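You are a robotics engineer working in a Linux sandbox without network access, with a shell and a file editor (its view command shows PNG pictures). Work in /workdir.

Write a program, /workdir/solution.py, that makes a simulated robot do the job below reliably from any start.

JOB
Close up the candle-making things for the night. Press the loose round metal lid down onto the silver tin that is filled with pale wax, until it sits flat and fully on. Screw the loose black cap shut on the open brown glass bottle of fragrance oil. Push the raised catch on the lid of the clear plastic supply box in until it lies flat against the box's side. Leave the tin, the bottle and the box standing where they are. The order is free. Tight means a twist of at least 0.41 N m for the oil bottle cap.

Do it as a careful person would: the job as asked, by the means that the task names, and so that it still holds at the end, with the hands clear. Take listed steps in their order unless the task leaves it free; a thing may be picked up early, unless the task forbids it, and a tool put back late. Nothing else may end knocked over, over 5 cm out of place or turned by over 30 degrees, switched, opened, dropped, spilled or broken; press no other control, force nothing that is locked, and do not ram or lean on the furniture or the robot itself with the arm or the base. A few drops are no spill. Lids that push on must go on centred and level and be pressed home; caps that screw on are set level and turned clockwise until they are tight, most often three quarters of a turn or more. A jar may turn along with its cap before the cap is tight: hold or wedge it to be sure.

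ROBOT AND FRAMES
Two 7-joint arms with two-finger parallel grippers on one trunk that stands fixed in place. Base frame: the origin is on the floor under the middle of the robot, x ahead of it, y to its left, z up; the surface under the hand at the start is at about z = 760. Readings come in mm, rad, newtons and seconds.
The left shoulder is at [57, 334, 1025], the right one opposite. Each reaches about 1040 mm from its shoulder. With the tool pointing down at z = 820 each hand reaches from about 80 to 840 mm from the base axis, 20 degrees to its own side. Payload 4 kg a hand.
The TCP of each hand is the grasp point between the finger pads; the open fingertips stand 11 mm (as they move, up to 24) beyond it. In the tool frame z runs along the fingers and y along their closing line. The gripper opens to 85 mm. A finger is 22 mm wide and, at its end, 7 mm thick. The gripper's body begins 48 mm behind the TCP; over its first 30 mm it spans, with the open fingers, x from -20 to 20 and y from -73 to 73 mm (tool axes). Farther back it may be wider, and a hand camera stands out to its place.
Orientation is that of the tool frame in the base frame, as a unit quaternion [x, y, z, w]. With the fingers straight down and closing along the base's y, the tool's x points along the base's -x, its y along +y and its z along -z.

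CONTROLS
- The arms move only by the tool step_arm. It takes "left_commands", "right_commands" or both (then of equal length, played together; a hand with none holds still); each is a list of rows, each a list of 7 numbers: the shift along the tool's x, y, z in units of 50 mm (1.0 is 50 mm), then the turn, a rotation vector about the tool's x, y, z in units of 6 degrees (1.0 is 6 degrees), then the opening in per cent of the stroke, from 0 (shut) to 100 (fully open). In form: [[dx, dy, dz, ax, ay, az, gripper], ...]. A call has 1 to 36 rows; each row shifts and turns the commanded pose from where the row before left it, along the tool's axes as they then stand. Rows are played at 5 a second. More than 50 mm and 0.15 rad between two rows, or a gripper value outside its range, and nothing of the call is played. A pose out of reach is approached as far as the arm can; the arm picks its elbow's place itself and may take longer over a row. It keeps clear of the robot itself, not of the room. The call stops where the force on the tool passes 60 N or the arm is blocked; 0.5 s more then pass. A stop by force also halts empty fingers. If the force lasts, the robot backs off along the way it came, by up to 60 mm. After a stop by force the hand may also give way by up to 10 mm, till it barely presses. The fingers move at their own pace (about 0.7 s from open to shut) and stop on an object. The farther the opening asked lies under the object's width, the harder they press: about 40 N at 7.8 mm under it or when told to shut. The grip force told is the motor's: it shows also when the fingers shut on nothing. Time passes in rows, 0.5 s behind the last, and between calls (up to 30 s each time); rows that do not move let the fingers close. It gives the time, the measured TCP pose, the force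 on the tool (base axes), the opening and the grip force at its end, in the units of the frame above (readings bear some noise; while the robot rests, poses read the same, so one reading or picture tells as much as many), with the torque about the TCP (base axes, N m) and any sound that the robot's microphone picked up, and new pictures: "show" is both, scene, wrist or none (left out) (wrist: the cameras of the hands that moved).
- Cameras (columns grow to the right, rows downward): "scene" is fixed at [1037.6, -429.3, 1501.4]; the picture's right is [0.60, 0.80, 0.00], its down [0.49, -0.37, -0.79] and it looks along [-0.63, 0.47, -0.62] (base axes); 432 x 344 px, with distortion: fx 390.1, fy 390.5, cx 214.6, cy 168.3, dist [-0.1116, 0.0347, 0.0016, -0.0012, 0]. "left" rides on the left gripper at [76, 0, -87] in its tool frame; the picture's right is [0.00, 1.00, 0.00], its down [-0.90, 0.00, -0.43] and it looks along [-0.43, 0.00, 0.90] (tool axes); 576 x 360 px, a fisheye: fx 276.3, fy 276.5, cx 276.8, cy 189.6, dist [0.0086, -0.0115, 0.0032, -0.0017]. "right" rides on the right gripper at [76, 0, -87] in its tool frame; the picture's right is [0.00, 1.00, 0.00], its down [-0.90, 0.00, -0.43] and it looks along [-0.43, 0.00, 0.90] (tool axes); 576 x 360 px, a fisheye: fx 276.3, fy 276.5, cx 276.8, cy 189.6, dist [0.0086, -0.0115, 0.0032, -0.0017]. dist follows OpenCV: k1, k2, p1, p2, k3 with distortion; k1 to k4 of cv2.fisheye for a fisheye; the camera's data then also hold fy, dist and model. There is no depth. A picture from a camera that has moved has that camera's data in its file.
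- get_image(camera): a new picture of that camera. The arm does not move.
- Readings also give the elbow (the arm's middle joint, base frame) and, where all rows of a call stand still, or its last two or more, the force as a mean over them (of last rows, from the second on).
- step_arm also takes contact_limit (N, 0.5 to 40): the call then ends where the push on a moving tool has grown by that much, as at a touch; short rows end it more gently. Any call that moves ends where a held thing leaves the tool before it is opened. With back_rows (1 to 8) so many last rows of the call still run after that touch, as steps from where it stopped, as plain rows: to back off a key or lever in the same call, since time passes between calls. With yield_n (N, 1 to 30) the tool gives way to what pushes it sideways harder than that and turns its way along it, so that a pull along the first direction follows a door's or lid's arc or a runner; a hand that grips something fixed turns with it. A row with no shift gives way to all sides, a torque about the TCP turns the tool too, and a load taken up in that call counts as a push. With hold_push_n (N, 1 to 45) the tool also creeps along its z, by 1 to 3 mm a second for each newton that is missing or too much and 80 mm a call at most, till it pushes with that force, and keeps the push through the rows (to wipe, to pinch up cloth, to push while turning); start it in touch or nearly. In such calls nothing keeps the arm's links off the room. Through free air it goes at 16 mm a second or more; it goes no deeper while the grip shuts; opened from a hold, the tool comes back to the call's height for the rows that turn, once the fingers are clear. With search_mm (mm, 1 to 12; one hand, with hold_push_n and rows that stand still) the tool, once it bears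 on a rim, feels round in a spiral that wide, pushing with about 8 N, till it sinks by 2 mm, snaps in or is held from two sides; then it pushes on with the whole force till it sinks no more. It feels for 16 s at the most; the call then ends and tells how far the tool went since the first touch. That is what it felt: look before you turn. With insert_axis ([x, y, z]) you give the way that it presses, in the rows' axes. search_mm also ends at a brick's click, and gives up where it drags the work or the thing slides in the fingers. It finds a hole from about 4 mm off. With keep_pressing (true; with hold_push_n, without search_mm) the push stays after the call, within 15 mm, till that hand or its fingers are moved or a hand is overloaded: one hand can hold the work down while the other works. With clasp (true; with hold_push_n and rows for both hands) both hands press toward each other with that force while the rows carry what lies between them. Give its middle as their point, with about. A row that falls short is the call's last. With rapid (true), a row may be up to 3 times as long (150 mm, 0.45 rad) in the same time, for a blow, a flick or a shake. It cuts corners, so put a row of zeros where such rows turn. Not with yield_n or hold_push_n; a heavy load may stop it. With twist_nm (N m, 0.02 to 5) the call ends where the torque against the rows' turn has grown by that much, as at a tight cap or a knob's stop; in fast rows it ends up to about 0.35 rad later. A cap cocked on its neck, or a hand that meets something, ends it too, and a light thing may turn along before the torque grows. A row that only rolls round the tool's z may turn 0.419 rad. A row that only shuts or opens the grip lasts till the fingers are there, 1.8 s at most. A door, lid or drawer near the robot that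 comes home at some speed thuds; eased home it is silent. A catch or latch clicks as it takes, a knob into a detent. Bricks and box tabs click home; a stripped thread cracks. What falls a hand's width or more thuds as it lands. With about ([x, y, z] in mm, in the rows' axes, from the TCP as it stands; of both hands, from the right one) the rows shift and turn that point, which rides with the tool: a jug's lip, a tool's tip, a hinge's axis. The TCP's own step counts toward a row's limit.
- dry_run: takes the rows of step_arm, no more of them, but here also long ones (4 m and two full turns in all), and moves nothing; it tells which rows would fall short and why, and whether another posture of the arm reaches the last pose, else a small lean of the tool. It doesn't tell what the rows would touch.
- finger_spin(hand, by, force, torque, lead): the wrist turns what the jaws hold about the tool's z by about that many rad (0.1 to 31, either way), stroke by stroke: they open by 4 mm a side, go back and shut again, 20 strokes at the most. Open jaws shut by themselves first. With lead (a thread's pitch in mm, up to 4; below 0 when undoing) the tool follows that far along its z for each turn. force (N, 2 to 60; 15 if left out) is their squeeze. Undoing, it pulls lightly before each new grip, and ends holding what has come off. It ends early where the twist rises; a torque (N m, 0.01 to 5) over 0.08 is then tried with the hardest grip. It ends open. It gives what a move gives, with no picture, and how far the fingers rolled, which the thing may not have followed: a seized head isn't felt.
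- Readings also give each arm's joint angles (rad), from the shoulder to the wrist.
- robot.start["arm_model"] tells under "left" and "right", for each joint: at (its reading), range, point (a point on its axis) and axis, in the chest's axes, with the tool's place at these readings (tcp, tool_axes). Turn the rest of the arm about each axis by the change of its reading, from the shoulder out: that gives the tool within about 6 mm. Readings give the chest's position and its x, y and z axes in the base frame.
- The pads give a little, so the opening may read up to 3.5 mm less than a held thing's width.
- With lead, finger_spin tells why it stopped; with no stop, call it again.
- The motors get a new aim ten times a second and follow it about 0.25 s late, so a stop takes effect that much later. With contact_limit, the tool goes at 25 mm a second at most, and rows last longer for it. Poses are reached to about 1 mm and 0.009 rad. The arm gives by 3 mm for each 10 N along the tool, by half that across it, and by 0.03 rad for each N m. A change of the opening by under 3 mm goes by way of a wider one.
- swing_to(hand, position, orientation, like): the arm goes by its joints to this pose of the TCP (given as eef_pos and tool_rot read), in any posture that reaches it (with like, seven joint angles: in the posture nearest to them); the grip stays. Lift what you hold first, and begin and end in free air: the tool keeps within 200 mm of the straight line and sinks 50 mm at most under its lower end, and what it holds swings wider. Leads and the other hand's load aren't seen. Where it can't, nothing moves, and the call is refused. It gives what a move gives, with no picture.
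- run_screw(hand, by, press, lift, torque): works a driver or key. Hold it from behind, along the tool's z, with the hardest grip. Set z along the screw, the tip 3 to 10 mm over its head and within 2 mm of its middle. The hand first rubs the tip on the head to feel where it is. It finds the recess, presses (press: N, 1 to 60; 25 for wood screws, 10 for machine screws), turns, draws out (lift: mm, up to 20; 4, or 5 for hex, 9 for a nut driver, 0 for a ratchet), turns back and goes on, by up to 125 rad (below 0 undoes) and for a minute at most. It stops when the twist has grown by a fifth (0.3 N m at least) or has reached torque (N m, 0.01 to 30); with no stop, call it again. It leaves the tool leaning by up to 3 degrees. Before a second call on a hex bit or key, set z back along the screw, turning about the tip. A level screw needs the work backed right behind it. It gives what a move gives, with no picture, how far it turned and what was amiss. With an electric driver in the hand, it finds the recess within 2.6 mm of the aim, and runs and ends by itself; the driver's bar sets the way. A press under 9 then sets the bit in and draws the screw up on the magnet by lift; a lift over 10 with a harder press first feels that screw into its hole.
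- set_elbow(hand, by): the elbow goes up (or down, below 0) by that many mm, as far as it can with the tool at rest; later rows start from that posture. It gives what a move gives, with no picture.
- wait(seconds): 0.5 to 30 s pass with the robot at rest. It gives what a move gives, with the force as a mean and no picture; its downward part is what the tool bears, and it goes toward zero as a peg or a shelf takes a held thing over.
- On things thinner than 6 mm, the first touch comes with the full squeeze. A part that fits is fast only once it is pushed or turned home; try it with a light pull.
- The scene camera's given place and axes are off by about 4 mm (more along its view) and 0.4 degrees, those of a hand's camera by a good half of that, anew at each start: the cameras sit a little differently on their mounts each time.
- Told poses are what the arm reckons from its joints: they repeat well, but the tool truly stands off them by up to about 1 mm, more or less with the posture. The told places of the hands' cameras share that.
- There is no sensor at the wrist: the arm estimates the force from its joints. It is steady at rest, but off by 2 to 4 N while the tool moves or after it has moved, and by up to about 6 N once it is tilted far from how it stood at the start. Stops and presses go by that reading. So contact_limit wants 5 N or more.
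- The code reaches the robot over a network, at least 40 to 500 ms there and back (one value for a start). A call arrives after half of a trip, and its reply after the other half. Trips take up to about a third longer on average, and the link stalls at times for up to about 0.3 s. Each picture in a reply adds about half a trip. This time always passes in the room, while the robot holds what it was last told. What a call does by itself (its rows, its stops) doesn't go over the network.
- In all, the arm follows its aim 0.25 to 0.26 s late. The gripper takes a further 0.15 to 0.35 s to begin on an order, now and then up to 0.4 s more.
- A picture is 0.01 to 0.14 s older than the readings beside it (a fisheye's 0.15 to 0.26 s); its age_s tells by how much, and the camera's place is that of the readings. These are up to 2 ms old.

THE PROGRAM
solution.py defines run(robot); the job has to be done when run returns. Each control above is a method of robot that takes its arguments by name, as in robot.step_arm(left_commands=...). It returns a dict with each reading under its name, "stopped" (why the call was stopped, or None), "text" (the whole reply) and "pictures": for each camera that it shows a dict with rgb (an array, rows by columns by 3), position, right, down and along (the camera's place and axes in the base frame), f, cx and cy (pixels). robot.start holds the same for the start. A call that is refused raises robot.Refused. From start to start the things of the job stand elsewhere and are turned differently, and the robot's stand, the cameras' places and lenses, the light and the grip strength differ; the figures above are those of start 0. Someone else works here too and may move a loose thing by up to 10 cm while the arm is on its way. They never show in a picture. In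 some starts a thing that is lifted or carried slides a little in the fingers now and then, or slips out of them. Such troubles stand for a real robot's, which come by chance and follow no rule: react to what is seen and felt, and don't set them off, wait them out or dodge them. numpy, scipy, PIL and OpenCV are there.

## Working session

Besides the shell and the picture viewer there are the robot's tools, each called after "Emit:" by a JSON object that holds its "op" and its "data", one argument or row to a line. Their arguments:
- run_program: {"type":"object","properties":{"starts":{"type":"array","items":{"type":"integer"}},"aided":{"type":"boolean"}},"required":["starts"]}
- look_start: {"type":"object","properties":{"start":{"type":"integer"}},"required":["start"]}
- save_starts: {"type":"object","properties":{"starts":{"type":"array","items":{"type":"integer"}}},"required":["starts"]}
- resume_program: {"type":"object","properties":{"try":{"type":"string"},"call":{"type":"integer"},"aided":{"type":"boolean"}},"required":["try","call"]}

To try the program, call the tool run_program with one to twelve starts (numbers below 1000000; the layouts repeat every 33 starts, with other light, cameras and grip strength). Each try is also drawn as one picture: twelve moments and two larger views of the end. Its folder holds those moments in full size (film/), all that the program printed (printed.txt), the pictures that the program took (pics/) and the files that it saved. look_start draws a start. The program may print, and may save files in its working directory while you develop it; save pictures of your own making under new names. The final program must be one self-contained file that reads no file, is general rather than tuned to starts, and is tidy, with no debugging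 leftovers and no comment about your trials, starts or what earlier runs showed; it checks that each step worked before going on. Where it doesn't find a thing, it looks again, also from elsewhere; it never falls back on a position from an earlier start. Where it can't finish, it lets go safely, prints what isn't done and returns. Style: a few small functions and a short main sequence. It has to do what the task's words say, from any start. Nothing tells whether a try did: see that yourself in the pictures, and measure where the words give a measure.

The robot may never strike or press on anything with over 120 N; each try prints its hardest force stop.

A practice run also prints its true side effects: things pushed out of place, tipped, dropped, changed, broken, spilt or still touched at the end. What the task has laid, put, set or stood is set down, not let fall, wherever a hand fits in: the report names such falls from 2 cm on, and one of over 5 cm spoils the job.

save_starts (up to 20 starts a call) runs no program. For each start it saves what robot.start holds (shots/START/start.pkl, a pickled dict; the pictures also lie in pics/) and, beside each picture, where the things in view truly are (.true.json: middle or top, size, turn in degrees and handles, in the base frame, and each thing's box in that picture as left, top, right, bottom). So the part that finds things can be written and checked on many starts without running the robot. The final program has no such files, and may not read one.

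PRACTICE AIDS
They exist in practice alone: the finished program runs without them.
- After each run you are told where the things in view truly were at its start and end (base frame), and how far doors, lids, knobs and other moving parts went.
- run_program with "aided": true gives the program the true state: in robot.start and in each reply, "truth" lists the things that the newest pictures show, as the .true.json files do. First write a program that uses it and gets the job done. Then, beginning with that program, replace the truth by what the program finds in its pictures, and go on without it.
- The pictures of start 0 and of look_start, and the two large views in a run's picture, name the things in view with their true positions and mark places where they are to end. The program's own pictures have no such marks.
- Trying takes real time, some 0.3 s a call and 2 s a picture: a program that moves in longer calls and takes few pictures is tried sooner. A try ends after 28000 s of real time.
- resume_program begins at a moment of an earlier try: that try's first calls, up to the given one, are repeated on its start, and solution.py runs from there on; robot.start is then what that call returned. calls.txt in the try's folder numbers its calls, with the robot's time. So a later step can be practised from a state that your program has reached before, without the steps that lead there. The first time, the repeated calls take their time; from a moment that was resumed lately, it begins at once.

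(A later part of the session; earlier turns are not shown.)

Emit:
{"op": "run_program", "data": {
  "starts": [2,3,4,5,6,7,8,9,10,11,12,13],
  "aided": true
}}

```text
start 2: the program ran to its end; ended at 399 s after 242 calls; force stops 0; side effects: none; picture: runs/014_start2/film.png
truly, at the start (base frame, mm): lavender tin candle middle [748.0, 189.0, 782.0], turned 39.0 degrees; fragrance oil bottle middle [710.0, 97.0, 800.0], turned -102.0 degrees; supply box catch middle [648.0, -220.0, 813.0], turned to 80.0 degrees (shut 0.0, open 80.0); dye bottle middle [687.0, -200.0, 805.0], turned -178.0 degrees; dye bottle cap middle [687.0, -217.0, 805.0], turned -178.0 degrees; long tealight wick middle [688.0, -148.0, 810.0], turned -90.0 degrees; supply box lid middle [719.0, -220.0, 829.0], turned to -0.0 degrees (shut 0.0, open 115.0); dye bottle middle [688.0, -272.0, 805.0], turned -176.0 degrees; dye bottle cap middle [689.0, -289.0, 805.0], turned -176.0 degrees; dye bottle middle [677.0, -216.0, 774.0], turned -178.0 degrees; dye bottle cap middle [684.0, -172.0, 774.0], turned 172.0 degrees; dye bottle cap middle [677.0, -233.0, 774.0], turned -178.0 degrees; dye bottle middle [729.0, -181.0, 805.0], turned 12.0 degrees; dye bottle middle [687.0, -155.0, 774.0], turned 172.0 degrees; dye bottle cap middle [732.0, -198.0, 805.0], turned 12.0 degrees; lift-out tray middle [720.0, -220.0, 804.0], turned -90.0 degrees
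truly, at the end (base frame, mm): lavender tin candle middle [752.0, 188.0, 782.0], turned 38.0 degrees; fragrance oil bottle middle [710.0, 98.0, 800.0], turned -111.0 degrees; supply box catch middle [657.0, -222.0, 804.0], turned to -0.0 degrees (shut 0.0, open 80.0); dye bottle cap middle [693.0, -290.0, 805.0], turned -175.0 degrees; dye bottle middle [692.0, -273.0, 805.0], turned -175.0 degrees; dye bottle cap middle [691.0, -218.0, 805.0], turned -177.0 degrees; dye bottle cap middle [685.0, -295.0, 774.0], turned 4.0 degrees; dye bottle middle [684.0, -278.0, 774.0], turned 4.0 degrees; supply box lid middle [723.0, -221.0, 829.0], turned to -0.0 degrees (shut 0.0, open 115.0); dye bottle middle [690.0, -201.0, 805.0], turned -177.0 degrees; dye bottle cap middle [681.0, -234.0, 774.0], turned -177.0 degrees; long tealight wick middle [726.0, -261.0, 810.0], turned -89.0 degrees; dye bottle middle [680.0, -217.0, 774.0], turned -177.0 degrees; dye bottle cap middle [712.0, -298.0, 774.0], turned 3.0 degrees; dye bottle middle [711.0, -281.0, 774.0], turned 3.0 degrees; lift-out tray middle [724.0, -221.0, 804.0], turned -89.0 degrees
truly, parts that move: supply box catch turns from 0 (shut) to 80 (open) degrees: 80 at the start, -0 to 80 on the way, -0 at the end; supply box lid turns from 0 (shut) to 115 (open) degrees: -0 at the start, -0 to -0 on the way, -0 at the end

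start 3: the program ran to its end; ended at 554 s after 378 calls; force stops 0; side effects: none; picture: runs/014_start3/film.png
truly, at the start (base frame, mm): lavender tin candle middle [712.0, 35.0, 782.0], turned 123.0 degrees; fragrance oil bottle middle [588.0, -75.0, 800.0], turned -108.0 degrees; supply box catch middle [598.0, -220.0, 813.0], turned to 80.0 degrees (shut 0.0, open 80.0); dye bottle cap middle [639.0, -289.0, 805.0], turned -176.0 degrees; dye bottle middle [638.0, -272.0, 805.0], turned -176.0 degrees; tin lid middle [580.0, 200.0, 766.0], turned -90.0 degrees; supply box lid middle [669.0, -220.0, 829.0], turned to -0.0 degrees (shut 0.0, open 115.0); dye bottle cap middle [630.0, -294.0, 774.0], turned 3.0 degrees; dye bottle cap middle [637.0, -217.0, 805.0], turned -178.0 degrees; dye bottle middle [629.0, -277.0, 774.0], turned 3.0 degrees; long tealight wick middle [672.0, -260.0, 810.0], turned -90.0 degrees; oil bottle cap middle [580.0, 30.0, 766.0], turned -90.0 degrees; dye bottle cap middle [657.0, -298.0, 774.0], turned 2.0 degrees; dye bottle middle [637.0, -200.0, 805.0], turned -178.0 degrees; long tealight wick middle [700.0, -282.0, 810.0], turned -90.0 degrees; dye bottle middle [657.0, -281.0, 774.0], turned 2.0 degrees
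truly, at the end (base frame, mm): lavender tin candle middle [710.0, 35.0, 782.0], turned 123.0 degrees; fragrance oil bottle middle [589.0, -75.0, 800.0], turned -109.0 degrees; supply box catch middle [608.0, -222.0, 804.0], turned to -0.0 degrees (shut 0.0, open 80.0); dye bottle cap middle [644.0, -290.0, 805.0], turned -175.0 degrees; dye bottle middle [643.0, -273.0, 805.0], turned -175.0 degrees; dye bottle cap middle [642.0, -218.0, 805.0], turned -177.0 degrees; supply box lid middle [674.0, -221.0, 829.0], turned to -0.0 degrees (shut 0.0, open 115.0); dye bottle cap middle [636.0, -296.0, 774.0], turned 4.0 degrees; dye bottle middle [634.0, -278.0, 774.0], turned 4.0 degrees; dye bottle middle [641.0, -201.0, 805.0], turned -177.0 degrees; tin lid middle [584.0, 203.0, 766.0], turned -89.0 degrees; long tealight wick middle [677.0, -261.0, 810.0], turned -89.0 degrees; dye bottle cap middle [632.0, -235.0, 774.0], turned -177.0 degrees; dye bottle cap middle [663.0, -299.0, 774.0], turned 3.0 degrees; dye bottle middle [631.0, -217.0, 774.0], turned -177.0 degrees; dye bottle middle [662.0, -282.0, 774.0], turned 3.0 degrees
truly, parts that move: supply box catch turns from 0 (shut) to 80 (open) degrees: 80 at the start, -0 to 80 on the way, -0 at the end; supply box lid turns from 0 (shut) to 115 (open) degrees: -0 at the start, -0 to -0 on the way, -0 at the end
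Trouble with pressing the lid on the tin: the tin lid would not go on the tin
Trouble with pressing the lid on the tin: the tin lid would not go on the tin
Trouble with pressing the lid on the tin: the tin lid would not go on the tin
Not done: pressing the lid on the tin

start 4: the program ran to its end; ended at 529 s after 374 calls; force stops 0; side effects: none; picture: runs/014_start4/film.png
truly, at the start (base frame, mm): lavender tin candle middle [738.0, 269.0, 782.0], turned -99.0 degrees; fragrance oil bottle middle [744.0, -38.0, 800.0], turned 177.0 degrees; supply box catch middle [648.0, -220.0, 813.0], turned to 80.0 degrees (shut 0.0, open 80.0); tin lid middle [630.0, 200.0, 766.0], turned -90.0 degrees; oil bottle cap middle [630.0, 30.0, 766.0], turned -90.0 degrees; dye bottle middle [687.0, -199.0, 805.0], turned -178.0 degrees; long tealight wick middle [688.0, -148.0, 810.0], turned -90.0 degrees; dye bottle cap middle [687.0, -217.0, 805.0], turned -178.0 degrees; supply box lid middle [719.0, -220.0, 829.0], turned to -0.0 degrees (shut 0.0, open 115.0); dye bottle middle [688.0, -271.0, 805.0], turned -176.0 degrees; dye bottle middle [677.0, -215.0, 774.0], turned -178.0 degrees; dye bottle cap middle [684.0, -172.0, 774.0], turned 172.0 degrees; dye bottle cap middle [677.0, -233.0, 774.0], turned -178.0 degrees; dye bottle middle [687.0, -155.0, 774.0], turned 172.0 degrees; dye bottle cap middle [689.0, -289.0, 805.0], turned -176.0 degrees; dye bottle middle [729.0, -181.0, 805.0], turned 12.0 degrees
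truly, at the end (base frame, mm): lavender tin candle middle [739.0, 270.0, 782.0], turned -100.0 degrees; fragrance oil bottle middle [743.0, -38.0, 800.0], turned 178.0 degrees; supply box catch middle [657.0, -222.0, 804.0], turned to -0.0 degrees (shut 0.0, open 80.0); dye bottle cap middle [693.0, -290.0, 805.0], turned -176.0 degrees; dye bottle middle [691.0, -273.0, 805.0], turned -176.0 degrees; dye bottle cap middle [690.0, -218.0, 805.0], turned -178.0 degrees; tin lid middle [634.0, 196.0, 766.0], turned -88.0 degrees; dye bottle cap middle [684.0, -295.0, 774.0], turned 4.0 degrees; dye bottle middle [683.0, -278.0, 774.0], turned 4.0 degrees; supply box lid middle [722.0, -221.0, 829.0], turned to -0.0 degrees (shut 0.0, open 115.0); dye bottle middle [690.0, -201.0, 805.0], turned -178.0 degrees; dye bottle cap middle [680.0, -234.0, 774.0], turned -178.0 degrees; long tealight wick middle [725.0, -261.0, 810.0], turned -90.0 degrees; dye bottle middle [680.0, -217.0, 774.0], turned -178.0 degrees; dye bottle cap middle [711.0, -299.0, 774.0], turned 3.0 degrees; dye bottle middle [710.0, -282.0, 774.0], turned 3.0 degrees
truly, parts that move: supply box catch turns from 0 (shut) to 80 (open) degrees: 80 at the start, -0 to 80 on the way, -0 at the end; supply box lid turns from 0 (shut) to 115 (open) degrees: -0 at the start, -0 to -0 on the way, -0 at the end
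Trouble with pressing the lid on the tin: the tin lid would not go on the tin
Trouble with pressing the lid on the tin: the tin lid would not go on the tin
Trouble with pressing the lid on the tin: the tin lid would not go on the tin
Not done: pressing the lid on the tin

start 5: the program ran to its end; ended at 563 s after 342 calls; force stops 3, the hardest at 60 N; side effects: none; picture: runs/014_start5/film.png
truly, at the start (base frame, mm): lavender tin candle middle [795.0, 51.0, 782.0], turned 179.0 degrees; fragrance oil bottle middle [603.0, -76.0, 800.0], turned 66.0 degrees; supply box catch middle [648.0, -220.0, 813.0], turned to 80.0 degrees (shut 0.0, open 80.0); tin lid middle [630.0, 200.0, 766.0], turned -90.0 degrees; dye bottle cap middle [689.0, -289.0, 805.0], turned -176.0 degrees; dye bottle middle [688.0, -272.0, 805.0], turned -176.0 degrees; dye bottle cap middle [687.0, -217.0, 805.0], turned -178.0 degrees; supply box lid middle [719.0, -220.0, 829.0], turned to -0.0 degrees (shut 0.0, open 115.0); dye bottle middle [687.0, -200.0, 805.0], turned -178.0 degrees; oil bottle cap middle [630.0, 30.0, 766.0], turned -90.0 degrees; dye bottle cap middle [680.0, -294.0, 774.0], turned 3.0 degrees; dye bottle middle [679.0, -277.0, 774.0], turned 3.0 degrees; dye bottle middle [677.0, -216.0, 774.0], turned -178.0 degrees; long tealight wick middle [688.0, -148.0, 810.0], turned -90.0 degrees; lift-out tray middle [720.0, -220.0, 804.0], turned -90.0 degrees; dye bottle cap middle [707.0, -298.0, 774.0], turned 2.0 degrees
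truly, at the end (base frame, mm): lavender tin candle middle [802.0, 49.0, 782.0], turned 176.0 degrees; fragrance oil bottle middle [613.0, -66.0, 800.0], turned 69.0 degrees; supply box catch middle [658.0, -222.0, 804.0], turned to -0.0 degrees (shut 0.0, open 80.0); dye bottle cap middle [694.0, -290.0, 805.0], turned -175.0 degrees; dye bottle middle [693.0, -272.0, 805.0], turned -175.0 degrees; dye bottle cap middle [692.0, -218.0, 805.0], turned -177.0 degrees; dye bottle cap middle [685.0, -295.0, 774.0], turned 4.0 degrees; dye bottle middle [684.0, -278.0, 774.0], turned 4.0 degrees; supply box lid middle [723.0, -221.0, 829.0], turned to -0.0 degrees (shut 0.0, open 115.0); dye bottle middle [691.0, -201.0, 805.0], turned -177.0 degrees; dye bottle cap middle [682.0, -234.0, 774.0], turned -177.0 degrees; long tealight wick middle [727.0, -261.0, 810.0], turned -89.0 degrees; dye bottle middle [681.0, -217.0, 774.0], turned -177.0 degrees; oil bottle cap middle [613.0, -66.0, 837.0], turned -93.0 degrees; dye bottle cap middle [713.0, -298.0, 774.0], turned 3.0 degrees; dye bottle middle [712.0, -281.0, 774.0], turned 3.0 degrees
truly, parts that move: supply box catch turns from 0 (shut) to 80 (open) degrees: 80 at the start, -0 to 80 on the way, -0 at the end; supply box lid turns from 0 (shut) to 115 (open) degrees: -0 at the start, -0 to -0 on the way, -0 at the end
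  MOVED tin lid [794.  52.] [802.  49.]
Trouble with screwing the cap on the bottle: the turning hand was stopped: stopped in row 1 (left hand): the force on the tool passed its limit at 60 N (the readings are from after the stop); the commanded pose is now the measured one
Trouble with screwing the cap on the bottle: the turning hand was stopped: stopped in row 1 (left hand): the force on the tool passed its limit at 60 N (the readings are from after the stop); the commanded pose is now the measured one
Trouble with screwing the cap on the bottle: the turning hand was stopped: stopped in row 1 (left hand): the force on the tool passed its limit at 60 N (the readings are from after the stop); the commanded pose is now the measured one
Not done: screwing the cap on the bottle

start 6: the program ran to its end; ended at 697 s after 382 calls; force stops 0; side effects: none; picture: runs/014_start6/film.png
truly, at the start (base frame, mm): lavender tin candle middle [715.0, 51.0, 782.0], turned 103.0 degrees; fragrance oil bottle middle [635.0, -55.0, 800.0], turned -162.0 degrees; supply box catch middle [598.0, -270.0, 813.0], turned to 80.0 degrees (shut 0.0, open 80.0); tin lid middle [580.0, 150.0, 766.0], turned -90.0 degrees; oil bottle cap middle [580.0, -20.0, 766.0], turned -90.0 degrees; dye bottle middle [637.0, -249.0, 805.0], turned -178.0 degrees; dye bottle cap middle [637.0, -267.0, 805.0], turned -178.0 degrees; long tealight wick middle [638.0, -198.0, 810.0], turned -90.0 degrees; supply box lid middle [669.0, -270.0, 829.0], turned to -0.0 degrees (shut 0.0, open 115.0); dye bottle middle [638.0, -321.0, 805.0], turned -176.0 degrees; dye bottle cap middle [639.0, -339.0, 805.0], turned -176.0 degrees; dye bottle middle [627.0, -265.0, 774.0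], turned -178.0 degrees; dye bottle cap middle [634.0, -222.0, 774.0], turned 172.0 degrees; dye bottle middle [679.0, -231.0, 805.0], turned 12.0 degrees; dye bottle middle [637.0, -205.0, 774.0], turned 172.0 degrees; dye bottle cap middle [682.0, -248.0, 805.0], turned 12.0 degrees
truly, at the end (base frame, mm): lavender tin candle middle [716.0, 52.0, 782.0], turned 103.0 degrees; fragrance oil bottle middle [633.0, -53.0, 800.0], turned -178.0 degrees; supply box catch middle [607.0, -272.0, 804.0], turned to -0.0 degrees (shut 0.0, open 80.0); dye bottle middle [641.0, -323.0, 805.0], turned -176.0 degrees; dye bottle cap middle [643.0, -340.0, 805.0], turned -176.0 degrees; dye bottle cap middle [641.0, -269.0, 805.0], turned -178.0 degrees; supply box lid middle [673.0, -272.0, 829.0], turned to -0.0 degrees (shut 0.0, open 115.0); dye bottle middle [640.0, -251.0, 805.0], turned -178.0 degrees; dye bottle middle [633.0, -328.0, 774.0], turned 3.0 degrees; dye bottle cap middle [634.0, -346.0, 774.0], turned 3.0 degrees; dye bottle cap middle [631.0, -285.0, 774.0], turned -178.0 degrees; long tealight wick middle [676.0, -312.0, 810.0], turned -90.0 degrees; dye bottle middle [630.0, -267.0, 774.0], turned -178.0 degrees; long tealight wick middle [641.0, -200.0, 810.0], turned -90.0 degrees; lift-out tray middle [673.0, -272.0, 804.0], turned -90.0 degrees; dye bottle middle [660.0, -332.0, 774.0], turned 2.0 degrees
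truly, parts that move: supply box catch turns from 0 (shut) to 80 (open) degrees: 80 at the start, -0 to 80 on the way, -0 at the end; supply box lid turns from 0 (shut) to 115 (open) degrees: -0 at the start, -0 to -0 on the way, -0 at the end
Trouble with pressing the lid on the tin: the tin lid would not go on the tin
Trouble with pressing the lid on the tin: the tin lid would not go on the tin
Trouble with pressing the lid on the tin: the tin lid would not go on the tin
Not done: pressing the lid on the tin

start 7: the program ran to its end; ended at 601 s after 318 calls; force stops 0; side effects: frosted candle was pushed out of place; picture: runs/014_start7/film.png
truly, at the start (base frame, mm): lavender tin candle middle [783.0, 149.0, 782.0], turned -172.0 degrees; fragrance oil bottle middle [782.0, 15.0, 800.0], turned -152.0 degrees; supply box catch middle [698.0, -220.0, 813.0], turned to 80.0 degrees (shut 0.0, open 80.0); dye bottle cap middle [737.0, -217.0, 805.0], turned -178.0 degrees; dye bottle middle [737.0, -200.0, 805.0], turned -178.0 degrees; dye bottle middle [738.0, -272.0, 805.0], turned -176.0 degrees; dye bottle cap middle [739.0, -289.0, 805.0], turned -176.0 degrees; supply box lid middle [769.0, -220.0, 829.0], turned to -0.0 degrees (shut 0.0, open 115.0); long tealight wick middle [738.0, -148.0, 810.0], turned -90.0 degrees; dye bottle middle [727.0, -216.0, 774.0], turned -178.0 degrees; dye bottle cap middle [727.0, -233.0, 774.0], turned -178.0 degrees; dye bottle middle [729.0, -277.0, 774.0], turned 3.0 degrees; dye bottle cap middle [730.0, -294.0, 774.0], turned 3.0 degrees; dye bottle cap middle [734.0, -172.0, 774.0], turned 172.0 degrees; lift-out tray middle [770.0, -220.0, 804.0], turned -90.0 degrees; dye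 bottle middle [737.0, -155.0, 774.0], turned 172.0 degrees
truly, at the end (base frame, mm): lavender tin candle middle [685.0, 188.0, 782.0], turned -176.0 degrees; fragrance oil bottle middle [781.0, 14.0, 800.0], turned -161.0 degrees; supply box catch middle [708.0, -222.0, 804.0], turned to -0.0 degrees (shut 0.0, open 80.0); tin lid middle [669.0, 220.0, 792.0], turned -87.0 degrees; dye bottle cap middle [745.0, -289.0, 805.0], turned -174.0 degrees; dye bottle middle [744.0, -272.0, 805.0], turned -174.0 degrees; dye bottle cap middle [742.0, -217.0, 805.0], turned -176.0 degrees; dye bottle cap middle [737.0, -295.0, 774.0], turned 5.0 degrees; dye bottle middle [735.0, -277.0, 774.0], turned 5.0 degrees; dye bottle middle [741.0, -200.0, 805.0], turned -176.0 degrees; supply box lid middle [774.0, -220.0, 829.0], turned to -0.0 degrees (shut 0.0, open 115.0); dye bottle cap middle [732.0, -234.0, 774.0], turned -176.0 degrees; dye bottle middle [731.0, -217.0, 774.0], turned -176.0 degrees; long tealight wick middle [778.0, -260.0, 810.0], turned -88.0 degrees; dye bottle cap middle [764.0, -298.0, 774.0], turned 4.0 degrees; dye bottle middle [763.0, -281.0, 774.0], turned 4.0 degrees
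truly, parts that move: supply box catch turns from 0 (shut) to 80 (open) degrees: 80 at the start, -0 to 80 on the way, -0 at the end; supply box lid turns from 0 (shut) to 115 (open) degrees: -0 at the start, -0 to -0 on the way, -0 at the end
  MOVED tin [783. 149.] [709. 168.]
Trouble with pressing the lid on the tin: moved
Trouble with screwing the cap on the bottle: the left hand fell 3 mm short
  MOVED tin lid [685. 188.] [669. 220.]
Trouble with pressing the lid on the tin: moved
  MOVED tin lid [685. 188.] [669. 220.]
Trouble with pressing the lid on the tin: moved
Not done: pressing the lid on the tin

start 8: the program ran to its end; ended at 624 s after 375 calls; force stops 0; side effects: none; picture: runs/014_start8/film.png
truly, at the start (base frame, mm): lavender tin candle middle [727.0, 262.0, 782.0], turned 25.0 degrees; fragrance oil bottle middle [599.0, -60.0, 800.0], turned -80.0 degrees; supply box catch middle [648.0, -220.0, 813.0], turned to 80.0 degrees (shut 0.0, open 80.0); tin lid middle [630.0, 200.0, 766.0], turned -90.0 degrees; oil bottle cap middle [630.0, 30.0, 766.0], turned -90.0 degrees; dye bottle middle [687.0, -200.0, 805.0], turned -178.0 degrees; long tealight wick middle [688.0, -148.0, 810.0], turned -90.0 degrees; dye bottle cap middle [687.0, -217.0, 805.0], turned -178.0 degrees; supply box lid middle [719.0, -220.0, 829.0], turned to -0.0 degrees (shut 0.0, open 115.0); dye bottle middle [688.0, -272.0, 805.0], turned -176.0 degrees; dye bottle middle [677.0, -216.0, 774.0], turned -178.0 degrees; dye bottle cap middle [684.0, -172.0, 774.0], turned 172.0 degrees; dye bottle middle [687.0, -155.0, 774.0], turned 172.0 degrees; tabbed wick middle [836.0, 146.0, 790.0], turned -90.0 degrees; dye bottle cap middle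 [677.0, -233.0, 774.0], turned -178.0 degrees; dye bottle cap middle [689.0, -289.0, 805.0], turned -176.0 degrees
truly, at the end (base frame, mm): lavender tin candle middle [725.0, 264.0, 782.0], turned 25.0 degrees; fragrance oil bottle middle [599.0, -60.0, 800.0], turned -78.0 degrees; supply box catch middle [657.0, -222.0, 804.0], turned to -0.0 degrees (shut 0.0, open 80.0); dye bottle cap middle [693.0, -290.0, 805.0], turned -176.0 degrees; dye bottle middle [692.0, -273.0, 805.0], turned -176.0 degrees; tin lid middle [631.0, 201.0, 766.0], turned -89.0 degrees; dye bottle cap middle [691.0, -218.0, 805.0], turned -177.0 degrees; dye bottle cap middle [684.0, -295.0, 774.0], turned 4.0 degrees; dye bottle middle [683.0, -278.0, 774.0], turned 4.0 degrees; supply box lid middle [723.0, -221.0, 829.0], turned to -0.0 degrees (shut 0.0, open 115.0); dye bottle middle [690.0, -201.0, 805.0], turned -177.0 degrees; dye bottle cap middle [681.0, -234.0, 774.0], turned -177.0 degrees; long tealight wick middle [726.0, -261.0, 810.0], turned -89.0 degrees; dye bottle middle [680.0, -217.0, 774.0], turned -177.0 degrees; oil bottle cap middle [599.0, -60.0, 837.0], turned -82.0 degrees; dye bottle cap middle [712.0, -299.0, 774.0], turned 3.0 degrees
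truly, parts that move: supply box catch turns from 0 (shut) to 80 (open) degrees: 80 at the start, -0 to 80 on the way, -0 at the end; supply box lid turns from 0 (shut) to 115 (open) degrees: -0 at the start, -0 to -0 on the way, -0 at the end
Trouble with pressing the lid on the tin: the tin lid would not go on the tin
Trouble with pressing the lid on the tin: the tin lid would not go on the tin
Trouble with pressing the lid on the tin: the tin lid would not go on the tin
Not done: pressing the lid on the tin

start 9: the program ran to its end; ended at 362 s after 231 calls; force stops 0; side effects: none; picture: runs/014_start9/film.png
truly, at the start (base frame, mm): lavender tin candle middle [795.0, 134.0, 782.0], turned -63.0 degrees; fragrance oil bottle middle [731.0, -13.0, 800.0], turned -53.0 degrees; supply box catch middle [698.0, -170.0, 813.0], turned to 80.0 degrees (shut 0.0, open 80.0); dye bottle cap middle [739.0, -239.0, 805.0], turned -176.0 degrees; dye bottle middle [738.0, -222.0, 805.0], turned -176.0 degrees; dye bottle cap middle [737.0, -167.0, 805.0], turned -178.0 degrees; tin lid middle [680.0, 250.0, 766.0], turned -90.0 degrees; dye bottle cap middle [730.0, -244.0, 774.0], turned 3.0 degrees; dye bottle middle [737.0, -150.0, 805.0], turned -178.0 degrees; dye bottle middle [729.0, -227.0, 774.0], turned 3.0 degrees; supply box lid middle [769.0, -170.0, 829.0], turned to -0.0 degrees (shut 0.0, open 115.0); dye bottle cap middle [727.0, -183.0, 774.0], turned -178.0 degrees; dye bottle middle [727.0, -166.0, 774.0], turned -178.0 degrees; long tealight wick middle [772.0, -210.0, 810.0], turned -90.0 degrees; oil bottle cap middle [680.0, 80.0, 766.0], turned -90.0 degrees; long tealight wick middle [738.0, -98.0, 810.0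], turned -90.0 degrees
truly, at the end (base frame, mm): lavender tin candle middle [800.0, 133.0, 782.0], turned -64.0 degrees; fragrance oil bottle middle [732.0, -13.0, 800.0], turned -57.0 degrees; supply box catch middle [708.0, -172.0, 804.0], turned to -0.0 degrees (shut 0.0, open 80.0); dye bottle cap middle [744.0, -240.0, 805.0], turned -176.0 degrees; dye bottle middle [742.0, -223.0, 805.0], turned -176.0 degrees; dye bottle cap middle [735.0, -245.0, 774.0], turned 4.0 degrees; dye bottle middle [734.0, -228.0, 774.0], turned 4.0 degrees; dye bottle cap middle [742.0, -168.0, 805.0], turned -177.0 degrees; dye bottle cap middle [732.0, -184.0, 774.0], turned -177.0 degrees; supply box lid middle [774.0, -171.0, 829.0], turned to -0.0 degrees (shut 0.0, open 115.0); dye bottle middle [741.0, -151.0, 805.0], turned -177.0 degrees; dye bottle cap middle [762.0, -249.0, 774.0], turned 3.0 degrees; long tealight wick middle [777.0, -211.0, 810.0], turned -89.0 degrees; dye bottle middle [761.0, -232.0, 774.0], turned 3.0 degrees; dye bottle middle [731.0, -167.0, 774.0], turned -177.0 degrees; lift-out tray middle [774.0, -171.0, 804.0], turned -89.0 degrees
truly, parts that move: supply box catch turns from 0 (shut) to 80 (open) degrees: 80 at the start, -0 to 80 on the way, -0 at the end; supply box lid turns from 0 (shut) to 115 (open) degrees: -0 at the start, -0 to -0 on the way, -0 at the end

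start 10: the program ran to its end; ended at 374 s after 243 calls; force stops 0; side effects: none; picture: runs/014_start10/film.png
truly, at the start (base frame, mm): lavender tin candle middle [828.0, 285.0, 782.0], turned -20.0 degrees; fragrance oil bottle middle [819.0, 156.0, 800.0], turned -49.0 degrees; supply box catch middle [698.0, -220.0, 813.0], turned to 80.0 degrees (shut 0.0, open 80.0); long tealight wick middle [738.0, -148.0, 810.0], turned -90.0 degrees; dye bottle middle [737.0, -200.0, 805.0], turned -178.0 degrees; dye bottle cap middle [737.0, -217.0, 805.0], turned -178.0 degrees; supply box lid middle [769.0, -220.0, 829.0], turned to -0.0 degrees (shut 0.0, open 115.0); dye bottle cap middle [734.0, -172.0, 774.0], turned 172.0 degrees; dye bottle middle [737.0, -155.0, 774.0], turned 172.0 degrees; dye bottle middle [727.0, -216.0, 774.0], turned -178.0 degrees; dye bottle middle [738.0, -272.0, 805.0], turned -176.0 degrees; dye bottle cap middle [727.0, -233.0, 774.0], turned -178.0 degrees; dye bottle middle [779.0, -181.0, 805.0], turned 12.0 degrees; dye bottle cap middle [739.0, -289.0, 805.0], turned -176.0 degrees; dye bottle cap middle [782.0, -198.0, 805.0], turned 12.0 degrees; oil bottle cap middle [680.0, 30.0, 766.0], turned -90.0 degrees
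truly, at the end (base frame, mm): lavender tin candle middle [834.0, 285.0, 782.0], turned -20.0 degrees; fragrance oil bottle middle [820.0, 158.0, 800.0], turned -47.0 degrees; supply box catch middle [708.0, -222.0, 804.0], turned to -0.0 degrees (shut 0.0, open 80.0); dye bottle cap middle [745.0, -289.0, 805.0], turned -174.0 degrees; dye bottle middle [744.0, -272.0, 805.0], turned -174.0 degrees; dye bottle cap middle [742.0, -218.0, 805.0], turned -176.0 degrees; dye bottle cap middle [737.0, -295.0, 774.0], turned 5.0 degrees; dye bottle middle [735.0, -278.0, 774.0], turned 5.0 degrees; dye bottle middle [740.0, -201.0, 805.0], turned -176.0 degrees; dye bottle cap middle [732.0, -234.0, 774.0], turned -176.0 degrees; supply box lid middle [774.0, -220.0, 829.0], turned to -0.0 degrees (shut 0.0, open 115.0); dye bottle middle [731.0, -217.0, 774.0], turned -176.0 degrees; long tealight wick middle [777.0, -260.0, 810.0], turned -88.0 degrees; dye bottle cap middle [764.0, -298.0, 774.0], turned 4.0 degrees; dye bottle middle [763.0, -281.0, 774.0], turned 4.0 degrees; long tealight wick middle [739.0, -149.0, 810.0], turned -88.0 degrees
truly, parts that move: supply box catch turns from 0 (shut) to 80 (open) degrees: 80 at the start, -0 to 80 on the way, -0 at the end; supply box lid turns from 0 (shut) to 115 (open) degrees: -0 at the start, -0 to -0 on the way, -0 at the end

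start 11: the program ran to its end; ended at 580 s after 341 calls; force stops 0; side effects: none; picture: runs/014_start11/film.png
truly, at the start (base frame, mm): lavender tin candle middle [765.0, 158.0, 782.0], turned -174.0 degrees; fragrance oil bottle middle [718.0, -91.0, 800.0], turned 162.0 degrees; supply box catch middle [698.0, -270.0, 813.0], turned to 80.0 degrees (shut 0.0, open 80.0); dye bottle middle [737.0, -250.0, 805.0], turned -178.0 degrees
truly, at the end (base frame, mm): lavender tin candle middle [769.0, 59.0, 782.0], turned -166.0 degrees; fragrance oil bottle middle [718.0, -91.0, 800.0], turned 147.0 degrees; supply box catch middle [708.0, -272.0, 804.0], turned to -0.0 degrees (shut 0.0, open 80.0); dye bottle middle [742.0, -322.0, 805.0], turned -175.0 degrees; dye bottle cap middle [743.0, -340.0, 805.0], turned -175.0 degrees; dye bottle cap middle [741.0, -268.0, 805.0], turned -177.0 degrees; dye bottle middle [740.0, -251.0, 805.0], turned -177.0 degrees; supply box lid middle [773.0, -270.0, 829.0], turned to -0.0 degrees (shut 0.0, open 115.0); dye bottle middle [733.0, -328.0, 774.0], turned 4.0 degrees; dye bottle cap middle [731.0, -284.0, 774.0], turned -177.0 degrees; dye bottle cap middle [734.0, -345.0, 774.0], turned 4.0 degrees; dye bottle middle [730.0, -267.0, 774.0], turned -177.0 degrees; long tealight wick middle [741.0, -199.0, 810.0], turned -89.0 degrees; tin lid middle [684.0, 149.0, 766.0], turned -91.0 degrees; long tealight wick middle [776.0, -310.0, 810.0], turned -89.0 degrees; dye bottle cap middle [737.0, -223.0, 774.0], turned 173.0 degrees
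truly, parts that move: supply box catch turns from 0 (shut) to 80 (open) degrees: 80 at the start, -0 to 80 on the way, -0 at the end; supply box lid turns from 0 (shut) to 115 (open) degrees: -0 at the start, -0 to -0 on the way, -0 at the end
  MOVED tin [765. 158.] [767.  60.]
Trouble with pressing the lid on the tin: moved
Trouble with pressing the lid on the tin: the tin lid would not go on the tin
Trouble with pressing the lid on the tin: the tin lid would not go on the tin
Not done: pressing the lid on the tin

start 12: the program ran to its end; ended at 416 s after 238 calls; force stops 0; side effects: none; picture: runs/014_start12/film.png
truly, at the start (base frame, mm): lavender tin candle middle [728.0, 180.0, 782.0], turned -177.0 degrees; fragrance oil bottle middle [621.0, -7.0, 800.0], turned 53.0 degrees; supply box catch middle [598.0, -170.0, 813.0], turned to 80.0 degrees (shut 0.0, open 80.0); dye bottle cap middle [637.0, -167.0, 805.0], turned -178.0 degrees; dye bottle middle [637.0, -150.0, 805.0], turned -178.0 degrees; supply box lid middle [669.0, -170.0, 829.0], turned to -0.0 degrees (shut 0.0, open 115.0); dye bottle middle [638.0, -222.0, 805.0], turned -176.0 degrees; dye bottle cap middle [639.0, -239.0, 805.0], turned -176.0 degrees; long tealight wick middle [638.0, -98.0, 810.0], turned -90.0 degrees; dye bottle middle [627.0, -166.0, 774.0], turned -178.0 degrees; dye bottle cap middle [627.0, -183.0, 774.0], turned -178.0 degrees; tin lid middle [580.0, 250.0, 766.0], turned -90.0 degrees; dye bottle middle [629.0, -227.0, 774.0], turned 3.0 degrees; dye bottle cap middle [634.0, -122.0, 774.0], turned 172.0 degrees; dye bottle middle [679.0, -131.0, 805.0], turned 12.0 degrees; lift-out tray middle [670.0, -170.0, 804.0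], turned -90.0 degrees
truly, at the end (base frame, mm): lavender tin candle middle [730.0, 179.0, 782.0], turned -174.0 degrees; fragrance oil bottle middle [621.0, -6.0, 800.0], turned 41.0 degrees; supply box catch middle [607.0, -172.0, 804.0], turned to -0.0 degrees (shut 0.0, open 80.0); dye bottle cap middle [642.0, -240.0, 805.0], turned -176.0 degrees; dye bottle middle [641.0, -223.0, 805.0], turned -176.0 degrees; dye bottle cap middle [633.0, -245.0, 774.0], turned 3.0 degrees; dye bottle middle [632.0, -228.0, 774.0], turned 3.0 degrees; supply box lid middle [672.0, -172.0, 829.0], turned to -0.0 degrees (shut 0.0, open 115.0); dye bottle cap middle [640.0, -168.0, 805.0], turned -178.0 degrees; long tealight wick middle [675.0, -212.0, 810.0], turned -90.0 degrees; dye bottle cap middle [660.0, -249.0, 774.0], turned 2.0 degrees; dye bottle middle [660.0, -232.0, 774.0], turned 2.0 degrees; dye bottle middle [640.0, -151.0, 805.0], turned -178.0 degrees; dye bottle cap middle [630.0, -184.0, 774.0], turned -178.0 degrees; long tealight wick middle [703.0, -233.0, 810.0], turned -90.0 degrees; dye bottle middle [630.0, -167.0, 774.0], turned -178.0 degrees
truly, parts that move: supply box catch turns from 0 (shut) to 80 (open) degrees: 80 at the start, -0 to 80 on the way, -0 at the end; supply box lid turns from 0 (shut) to 115 (open) degrees: -0 at the start, -0 to -0 on the way, -0 at the end

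start 13: the program ran to its end; ended at 658 s after 371 calls; force stops 0; side effects: none; picture: runs/014_start13/film.png
truly, at the start (base frame, mm): lavender tin candle middle [721.0, 278.0, 782.0], turned 91.0 degrees; fragrance oil bottle middle [640.0, 91.0, 800.0], turned 127.0 degrees; supply box catch middle [648.0, -220.0, 813.0], turned to 80.0 degrees (shut 0.0, open 80.0); dye bottle middle [687.0, -199.0, 805.0], turned -178.0 degrees; dye bottle cap middle [687.0, -217.0, 805.0], turned -178.0 degrees; dye bottle middle [688.0, -271.0, 805.0], turned -176.0 degrees; supply box lid middle [719.0, -220.0, 829.0], turned to -0.0 degrees (shut 0.0, open 115.0); dye bottle cap middle [689.0, -289.0, 805.0], turned -176.0 degrees; dye bottle middle [677.0, -215.0, 774.0], turned -178.0 degrees; tin lid middle [630.0, 200.0, 766.0], turned -90.0 degrees; dye bottle cap middle [684.0, -172.0, 774.0], turned 172.0 degrees; dye bottle middle [679.0, -276.0, 774.0], turned 3.0 degrees; dye bottle middle [687.0, -155.0, 774.0], turned 172.0 degrees; dye bottle middle [729.0, -181.0, 805.0], turned 12.0 degrees; lift-out tray middle [720.0, -220.0, 804.0], turned -90.0 degrees; dye bottle cap middle [680.0, -294.0, 774.0], turned 3.0 degrees
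truly, at the end (base frame, mm): lavender tin candle middle [719.0, 278.0, 782.0], turned 92.0 degrees; fragrance oil bottle middle [640.0, 92.0, 800.0], turned 127.0 degrees; supply box catch middle [657.0, -221.0, 804.0], turned to -0.0 degrees (shut 0.0, open 80.0); dye bottle cap middle [692.0, -290.0, 805.0], turned -176.0 degrees; dye bottle middle [691.0, -273.0, 805.0], turned -176.0 degrees; dye bottle cap middle [690.0, -218.0, 805.0], turned -178.0 degrees; tin lid middle [632.0, 199.0, 766.0], turned -88.0 degrees; dye bottle cap middle [683.0, -295.0, 774.0], turned 3.0 degrees; dye bottle middle [682.0, -278.0, 774.0], turned 3.0 degrees; supply box lid middle [722.0, -221.0, 829.0], turned to -0.0 degrees (shut 0.0, open 115.0); dye bottle middle [690.0, -201.0, 805.0], turned -178.0 degrees; dye bottle cap middle [680.0, -234.0, 774.0], turned -178.0 degrees; oil bottle cap middle [640.0, 92.0, 837.0], turned -102.0 degrees; long tealight wick middle [725.0, -261.0, 810.0], turned -90.0 degrees; dye bottle middle [680.0, -217.0, 774.0], turned -178.0 degrees; dye bottle cap middle [710.0, -299.0, 774.0], turned 2.0 degrees
truly, parts that move: supply box catch turns from 0 (shut) to 80 (open) degrees: 80 at the start, -0 to 80 on the way, -0 at the end; supply box lid turns from 0 (shut) to 115 (open) degrees: -0 at the start, -0 to -0 on the way, -0 at the end
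Trouble with pressing the lid on the tin: the tin lid would not go on the tin
Trouble with pressing the lid on the tin: the tin lid would not go on the tin
Trouble with pressing the lid on the tin: the tin lid would not go on the tin
Not done: pressing the lid on the tin
```

```bash
cd /workdir; for s in 2 3 5 7 9 10 12; do echo "== $s"; grep -v -e '^survey' -e stroke runs/014_start$s/log.txt | sed 's/; cap .*//; s/; catch.*//' | awk '/bottle cap by/{exit} {print}' | head -24 | cut -c1-130; done
```

```text
== 2
tin lid by left 20
[18] gripped [ 0.  -0.5  0.9] lid [630, 200, 766] y-89 t0; candle [748, 189, 782] y39 t0
  held [-4.6  0.9 14.3] tilt 0
[25] above [ 0.3 -0.1  4.5] lid [749, 190, 815] y-112 t1; candle [748, 189, 782] y39 t0
   >> [26] heard: snap
[27] sunk 10.2 True [  1.2  -0.2 -10.2] lid [750, 189, 801] y-112 t0; candle [750, 189, 782] y38 t0
[30] laid  lid [749, 189, 800] y-112 t0; candle [749, 189, 782] y38 t0
heights left 8 [-0.8 -0.7 -0.8 -0.7 -0.8]
lid [752, 188, 800] y-112 t0; candle [752, 188, 782] y38 t0
== 3
tin lid by left 20
[17] gripped [0.5 0.1 0.2] lid [580, 201, 766] y-89 t0; candle [712, 35, 782] y123 t0
  held [-4.2 -1.7 13.1] tilt 0
[23] above [0.3 0.2 4.4] lid [712, 35, 814] y-99 t0; candle [712, 35, 782] y123 t0
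[25] sunk -0.1 True [ 0.6 -0.5  0.1] lid [713, 34, 810] y-99 t1; candle [712, 35, 782] y124 t0
  held [-5.4 -1.4 15.9] tilt 0
[31] above [-0.5  0.3  5.1] lid [712, 35, 816] y-100 t0; candle [712, 35, 782] y124 t0
[33] sunk 0.2 True [ 0.2 -0.2 -0.2] lid [713, 34, 810] y-100 t1; candle [712, 35, 782] y124 t0
  held [-4.5 -0.4 15.7] tilt 1
[40] above [0.3 0.6 5.1] lid [711, 36, 815] y-99 t1; candle [711, 35, 782] y124 t0
[42] sunk -0.5 True [ 1.8 -0.2  0.5] lid [713, 36, 811] y-99 t1; candle [712, 34, 782] y124 t0
  held [-4.9 -0.6 15.6] tilt 1
[48] above [0.7 0.  4.6] lid [713, 35, 815] y-99 t1; candle [712, 34, 782] y124 t0
[50] sunk -0.1 True [ 1.4 -0.4  0.1] lid [714, 34, 810] y-99 t0; candle [713, 34, 782] y124 t0
  held [-6.6 -0.8 19.7] tilt 3
[56] above [-0.2  0.4  5.5] lid [712, 35, 815] y-100 t3; candle [712, 34, 782] y124 t0
[58] sunk -0.5 True [ 1.  -0.4  0.5] lid [714, 34, 810] y-100 t0; candle [712, 34, 782] y123 t0
!! Trouble with pressing the lid on the tin: the tin lid would not go on the tin
== 5
tin lid by left 26
[17] gripped [-0.7 -0.3  0.8] lid [631, 201, 766] y-89 t0; candle [795, 51, 782] y179 t0
  held [-2.7 -1.2 15.9] tilt 3
[23] above [-0.2  0.3  4.9] lid [794, 52, 815] y-96 t2; candle [795, 51, 782] y179 t0
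   >> [24] heard: snap
[25] sunk 8.9 True [ 2.1 -0.3 -8.9] lid [796, 51, 801] y-96 t2; candle [796, 51, 783] y176 t2
[28] laid  lid [794, 52, 800] y-96 t0; candle [794, 52, 782] y176 t0
heights left 26 [0.7 0.8 0.7 0.6 0.5]
!!   MOVED tin lid [794.  52.] [802.  49.]
lid [802, 49, 800] y-96 t0; candle [802, 49, 782] y176 t0
== 7
tin lid by left 20
[17] gripped [ 0.  -0.1  0.1] lid [680, 200, 766] y-90 t0; candle [783, 149, 782] y-172 t0
  held [-3.5 -0.5 13.7] tilt 1
[24] above [0.4 0.5 5.6] lid [783, 149, 810] y-89 t0; candle [783, 149, 782] y-172 t0
[26] sunk -1.8 True [ 0.8 -1.5  1.8] lid [783, 148, 808] y-89 t6; candle [782, 148, 782] y-173 t1
!!   MOVED tin [783. 149.] [709. 168.]
!! Trouble with pressing the lid on the tin: moved
== 9
tin lid by left 20
[18] gripped [0.1 0.3 0.4] lid [680, 250, 766] y-90 t0; candle [795, 134, 782] y-63 t0
  held [-3.2  0.9 13.2] tilt 0
[25] above [-0.2 -0.1  5.8] lid [795, 134, 815] y-96 t0; candle [795, 134, 782] y-63 t0
   >> [26] heard: snap
[27] sunk 9.6 True [-0.1 -0.3 -9.6] lid [795, 134, 800] y-96 t0; candle [795, 134, 782] y-64 t0
[30] laid  lid [795, 134, 800] y-96 t0; candle [795, 134, 782] y-64 t0
heights left 20 [-1.3 -1.1 -1.3 -1.2 -1.1]
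lid [800, 133, 800] y-96 t0; candle [800, 133, 782] y-64 t0
== 10
tin lid by left 20
[17] gripped [0.2 0.5 0.4] lid [680, 200, 766] y-90 t0; candle [828, 285, 782] y-20 t0
  held [-3.3  0.6 13.3] tilt 0
[23] above [-0.6  0.3  4.5] lid [827, 285, 814] y-81 t0; candle [828, 285, 782] y-20 t0
[25] sunk 7.8 True [ 0.6  0.2 -7.8] lid [828, 285, 802] y-80 t1; candle [828, 285, 782] y-20 t0
[28] laid  lid [828, 285, 802] y-80 t0; candle [828, 285, 782] y-20 t0
   >> [35] heard: snap
heights left 20 [-0.2  0.2  0.1  0.1  0.1]
lid [834, 285, 800] y-80 t0; candle [834, 285, 782] y-20 t0
== 12
tin lid by left 20
[17] gripped [ 0.3 -0.  -0.2] lid [580, 250, 766] y-90 t0; candle [728, 180, 782] y-177 t0
  held [-3.3  0.2 13.5] tilt 0
[23] above [-0.5  0.2  4.9] lid [727, 180, 815] y-93 t0; candle [728, 180, 782] y-177 t0
[25] sunk 3.4 True [ 0.6 -0.5 -3.4] lid [729, 180, 809] y-89 t3; candle [729, 179, 782] y-173 t0
[28] laid  lid [728, 180, 809] y-89 t3; candle [728, 180, 782] y-174 t0
   >> [35] heard: snap
heights left 8 [-0.8 -0.8 -0.7 -0.8 -0.8]
lid [730, 179, 800] y-88 t0; candle [730, 179, 782] y-174 t0
```

```bash
cd /workdir; for s in 2 3 4 5 6 7 8 9 10 11 12 13; do echo "== $s"; grep -v -e '^survey' runs/014_start$s/log.txt | sed 's/lid \[[^;]*; candle[^;]*; //; s/; catch.*//; s/ True \[[^]]*\]//' | awk '/bottle cap by/{p=1} /box held/{print; exit} p{print}' | grep -v -e gripped -e above -e laid | awk '/stroke/{ if (last2!="") ; last2=last1; last1=$0; n++; next} {if(n){print n,"strokes:",substr(last2,1,150); print "   ",last1; n=0; last1=""}; print}' | cut -c1-190; done
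```

```text
== 2
bottle cap by left 20
  held [-3.2 -0.3 21. ] tilt 0
[83] sunk 6.0 cap [710, 97, 840] y-82 t0; bottle [710, 97, 800] y-102 t0
hold by right 33 10
7 strokes: [182] stroke w 29.6 f 38.2 idle -0.13 z -0.9 [0.04, -0.17, -0.07, 0.15, 0.17, 0.36]  
    [195] stroke w 29.6 f 38.6 idle -0.13 z -0.3 [0.45, 0.29, 0.58, 0.72, 0.7]  cap [711, 97, 837] y-89 t0; bottle [711, 97, 800] y-112 t0
box held left [  4.7 -60.2  40. ]
== 3
bottle cap by left 20
  held [-2.8 -1.6 21.2] tilt 1
[91] sunk 6.0 candle [711, 35, 782] y123 t0; cap [588, -76, 840] y-94 t0; bottle [588, -76, 800] y-108 t0
hold by left -38 10
7 strokes: [194] stroke w 29.7 f 32.6 idle -0.01 z 0.5 [-0.04, -0.08, 0.12, 0.19, 0.35, 0.43, 0.58, 0.65]  
    [203] stroke w 29.7 f 33.0 idle -0.01 z 0.6 [0.72]  candle [711, 35, 782] y123 t0; cap [589, -74, 837] y-96 t0; bottle [589, -74, 800] y-111 t0
box held left [  4.4 -54.4  40. ]
== 4
bottle cap by right 20
  held [-3.   0.6 20.9] tilt 0
[91] sunk 6.4 candle [738, 269, 782] y-99 t0; cap [743, -37, 840] y-99 t0; bottle [743, -37, 800] y177 t0
hold by left -28 22
7 strokes: [191] stroke w 29.6 f 41.9 idle -0.05 z 0.2 [-0.06, -0.03, -0.02, 0.2, 0.3, 0.38, 0.62, 0.68]  
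    [199] stroke w 29.6 f 41.7 idle -0.05 z 0.1 [0.7]  candle [738, 269, 782] y-99 t0; cap [743, -38, 837] y-99 t0; bottle [743, -38, 800] y177 t0
box held left [  4.7 -60.2  40. ]
== 5
bottle cap by left 20
  held [-3.4 -1.3 21.2] tilt 1
[79] sunk 5.6 candle [802, 49, 782] y176 t0; cap [603, -76, 840] y-100 t0; bottle [602, -76, 800] y66 t0
hold by left -37 10
6 strokes: [172] stroke w 29.6 f 33.4 idle 0.03 z -1.2 [0.11, -0.14, -0.02, 0.03, -0.04, 0.07]  
    [185] stroke w 29.6 f 33.8 idle 0.03 z -1.3 [-0.03, 0.03, -0.01, 0.12, 0.55, 0.58, 0.26]  
   >> [193] stops so far: 1, the hardest at 60 N
   >> [193] stopped in row 1 (left hand): the force on the tool passed its limit at 60 N (the readings are from after the stop); the commanded pose is now the measured one
!! Trouble with screwing the cap on the bottle: the turning hand was stopped: stopped in row 1 (left hand): the force on the tool passed its limit at 60 N (the readings are from after the st
   >> [194] stops so far: 1, the hardest at 60 N
   >> [195] stops so far: 1, the hardest at 60 N
   >> [196] stops so far: 1, the hardest at 60 N
   >> [197] stops so far: 1, the hardest at 60 N
   >> [198] stops so far: 1, the hardest at 60 N
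   >> [199] stops so far: 1, the hardest at 60 N
   >> [200] stops so far: 1, the hardest at 60 N
   >> [201] stops so far: 1, the hardest at 60 N
   >> [202] stops so far: 1, the hardest at 60 N
   >> [203] stops so far: 1, the hardest at 60 N
   >> [204] stops so far: 1, the hardest at 60 N
   >> [205] stops so far: 1, the hardest at 60 N
   >> [207] stops so far: 1, the hardest at 60 N
   >> [209] stops so far: 1, the hardest at 60 N
   >> [211] stops so far: 1, the hardest at 60 N
   >> [213] stops so far: 1, the hardest at 60 N
box held left [  4.7 -60.2  40. ]
== 6
bottle cap by left 20
  held [-4.2 -0.8 20.8] tilt 0
[93] sunk 5.9 candle [716, 52, 782] y101 t0; cap [636, -55, 840] y-89 t0; bottle [636, -55, 800] y-162 t0
hold by left -34 10
7 strokes: [193] stroke w 29.7 f 40.2 idle 0.11 z -0.7 [0.01, 0.12, -0.06, 0.13, 0.51, 0.57, 0.52]  
    [206] stroke w 29.7 f 39.6 idle 0.11 z -0.7 [0.44, 0.33, 0.74, 0.61, 0.72]  cap [635, -52, 837] y-107 t1; bottle [635, -52, 800] y-179 t1
box held left [  4.3 -57.1  40. ]
== 7
bottle cap by left 26
  held [-4.1 -0.6 21.6] tilt 0
[60] sunk 5.8 candle [685, 188, 782] y-176 t0; cap [782, 15, 840] y-84 t0; bottle [782, 14, 800] y-152 t0
hold by right 18 28
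6 strokes: [167] stroke w 29.6 f 39.3 idle 0.02 z 1.7 [0.33, 0.05, -0.06, -0.04, 0.09, 0.08, 0.09, -0.13]  
    [182] stroke w 29.2 f 38.5 idle 0.02 z 0.8 [-0.01, -0.05, 0.16, 0.1, 0.12, 0.25]  
!! Trouble with screwing the cap on the bottle: the left hand fell 3 mm short
box held left [  5.7 -58.3  50. ]
== 8
bottle cap by left 20
  held [-4.1 -0.6 21.9] tilt 0
[90] sunk 6.7 candle [726, 263, 782] y25 t0; cap [599, -61, 840] y-89 t0; bottle [599, -60, 800] y-80 t0
hold by left -36 10
7 strokes: [189] stroke w 29.6 f 33.9 idle -0.02 z -0.8 [0.07, 0.02, 0.02, 0.18, 0.46, 0.54, 0.47]  
    [199] stroke w 29.6 f 33.7 idle -0.02 z -0.6 [0.5, 0.68, 0.78]  candle [726, 263, 782] y25 t0; cap [598, -60, 837] y-84 t0; bottle [599, -60, 800] y-80 t0
box held left [  4.7 -60.2  40. ]
== 9
bottle cap by left 20
  held [-4.   0.  20.1] tilt 1
[81] sunk 5.8 cap [733, -13, 840] y-98 t0; bottle [733, -13, 800] y-53 t0
hold by left -35 22
6 strokes: [168] stroke w 29.7 f 30.7 idle 0.13 z -0.7 [-0.02, -0.03, 0.06, 0.24, 0.12, 0.18, 0.12]  
    [183] stroke w 29.7 f 30.8 idle 0.13 z 0.3 [-0.01, -0.05, -0.03, 0.29, 0.26, 0.54, 0.84, 0.61]  cap [732, -13, 837] y-96 t0; bottle [732, -13, 800] y-57 t0
box held left [  4.7 -55.5  40. ]
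== 10
bottle cap by left 26
  held [-3.6  0.8 21.4] tilt 0
[79] sunk 5.7 cap [820, 156, 840] y-77 t0; bottle [820, 157, 800] y-49 t0
hold by right 33 28
7 strokes: [184] stroke w 30.0 f 43.5 idle -0.02 z -0.2 [0.05, 0.12, 0.14, 0.12, 0.13, 0.35]  
    [196] stroke w 29.5 f 42.7 idle -0.02 z 0.1 [0.15, 0.38, 0.61, 0.68, 0.86]  cap [821, 155, 837] y-77 t1; bottle [821, 156, 800] y-49 t1
box held left [  5.7 -58.3  50. ]
== 11
bottle cap by right 20
  held [-3.9 -0.3 20.3] tilt 0
[52] sunk 5.8 candle [767, 60, 782] y-167 t0; cap [718, -91, 840] y-73 t0; bottle [718, -91, 800] y162 t0
hold by left -33 10
7 strokes: [150] stroke w 29.6 f 34.1 idle 0.07 z 0.2 [0.07, -0.01, -0.07, 0.23, 0.29, 0.32, 0.45, 0.36]  
    [165] stroke w 29.6 f 33.8 idle 0.07 z -0.9 [0.42, 0.34, 0.52, 0.68, 0.32, 0.64, 0.76, 0.7]  candle [767, 60, 782] y-167 t0; cap [719, -91, 837] y-88 t0; bottle [719, -91, 800] y146 t0
box held left [  6.3 -52.9  50. ]
== 12
bottle cap by left 20
  held [-4.2 -0.  21.1] tilt 0
[81] sunk 5.7 candle [730, 179, 782] y-174 t0; cap [622, -7, 840] y-95 t0; bottle [622, -7, 800] y53 t0
hold by left -31 10
7 strokes: [183] stroke w 29.5 f 38.0 idle -0.07 z -1.0 [0.09, 0.06, 0.13, 0.3, 0.34, 0.38, 0.19, 0.46]  
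    [192] stroke w 29.2 f 37.6 idle -0.07 z 0.2 [0.59, 0.79]  candle [730, 179, 782] y-174 t0; cap [623, -6, 837] y-101 t0; bottle [623, -6, 800] y40 t0
box held left [  4.7 -59.4  40. ]
== 13
bottle cap by right 20
  held [-3.   0.6 19.8] tilt 0
[91] sunk 5.5 cap [640, 91, 840] y-111 t0; bottle [640, 91, 800] y127 t0
hold by right 36 10
6 strokes: [180] stroke w 29.2 f 30.8 idle 0.03 z -0.3 [0.15, -0.02, 0.03, 0.05, 0.09, 0.01]  
    [194] stroke w 29.5 f 31.0 idle 0.03 z -0.3 [0.09, 0.04, 0.01, 0.15, 0.74, 0.58, 0.84]  cap [641, 91, 837] y-104 t0; bottle [641, 91, 800] y126 t0
box held left [  4.7 -60.2  40. ]
```

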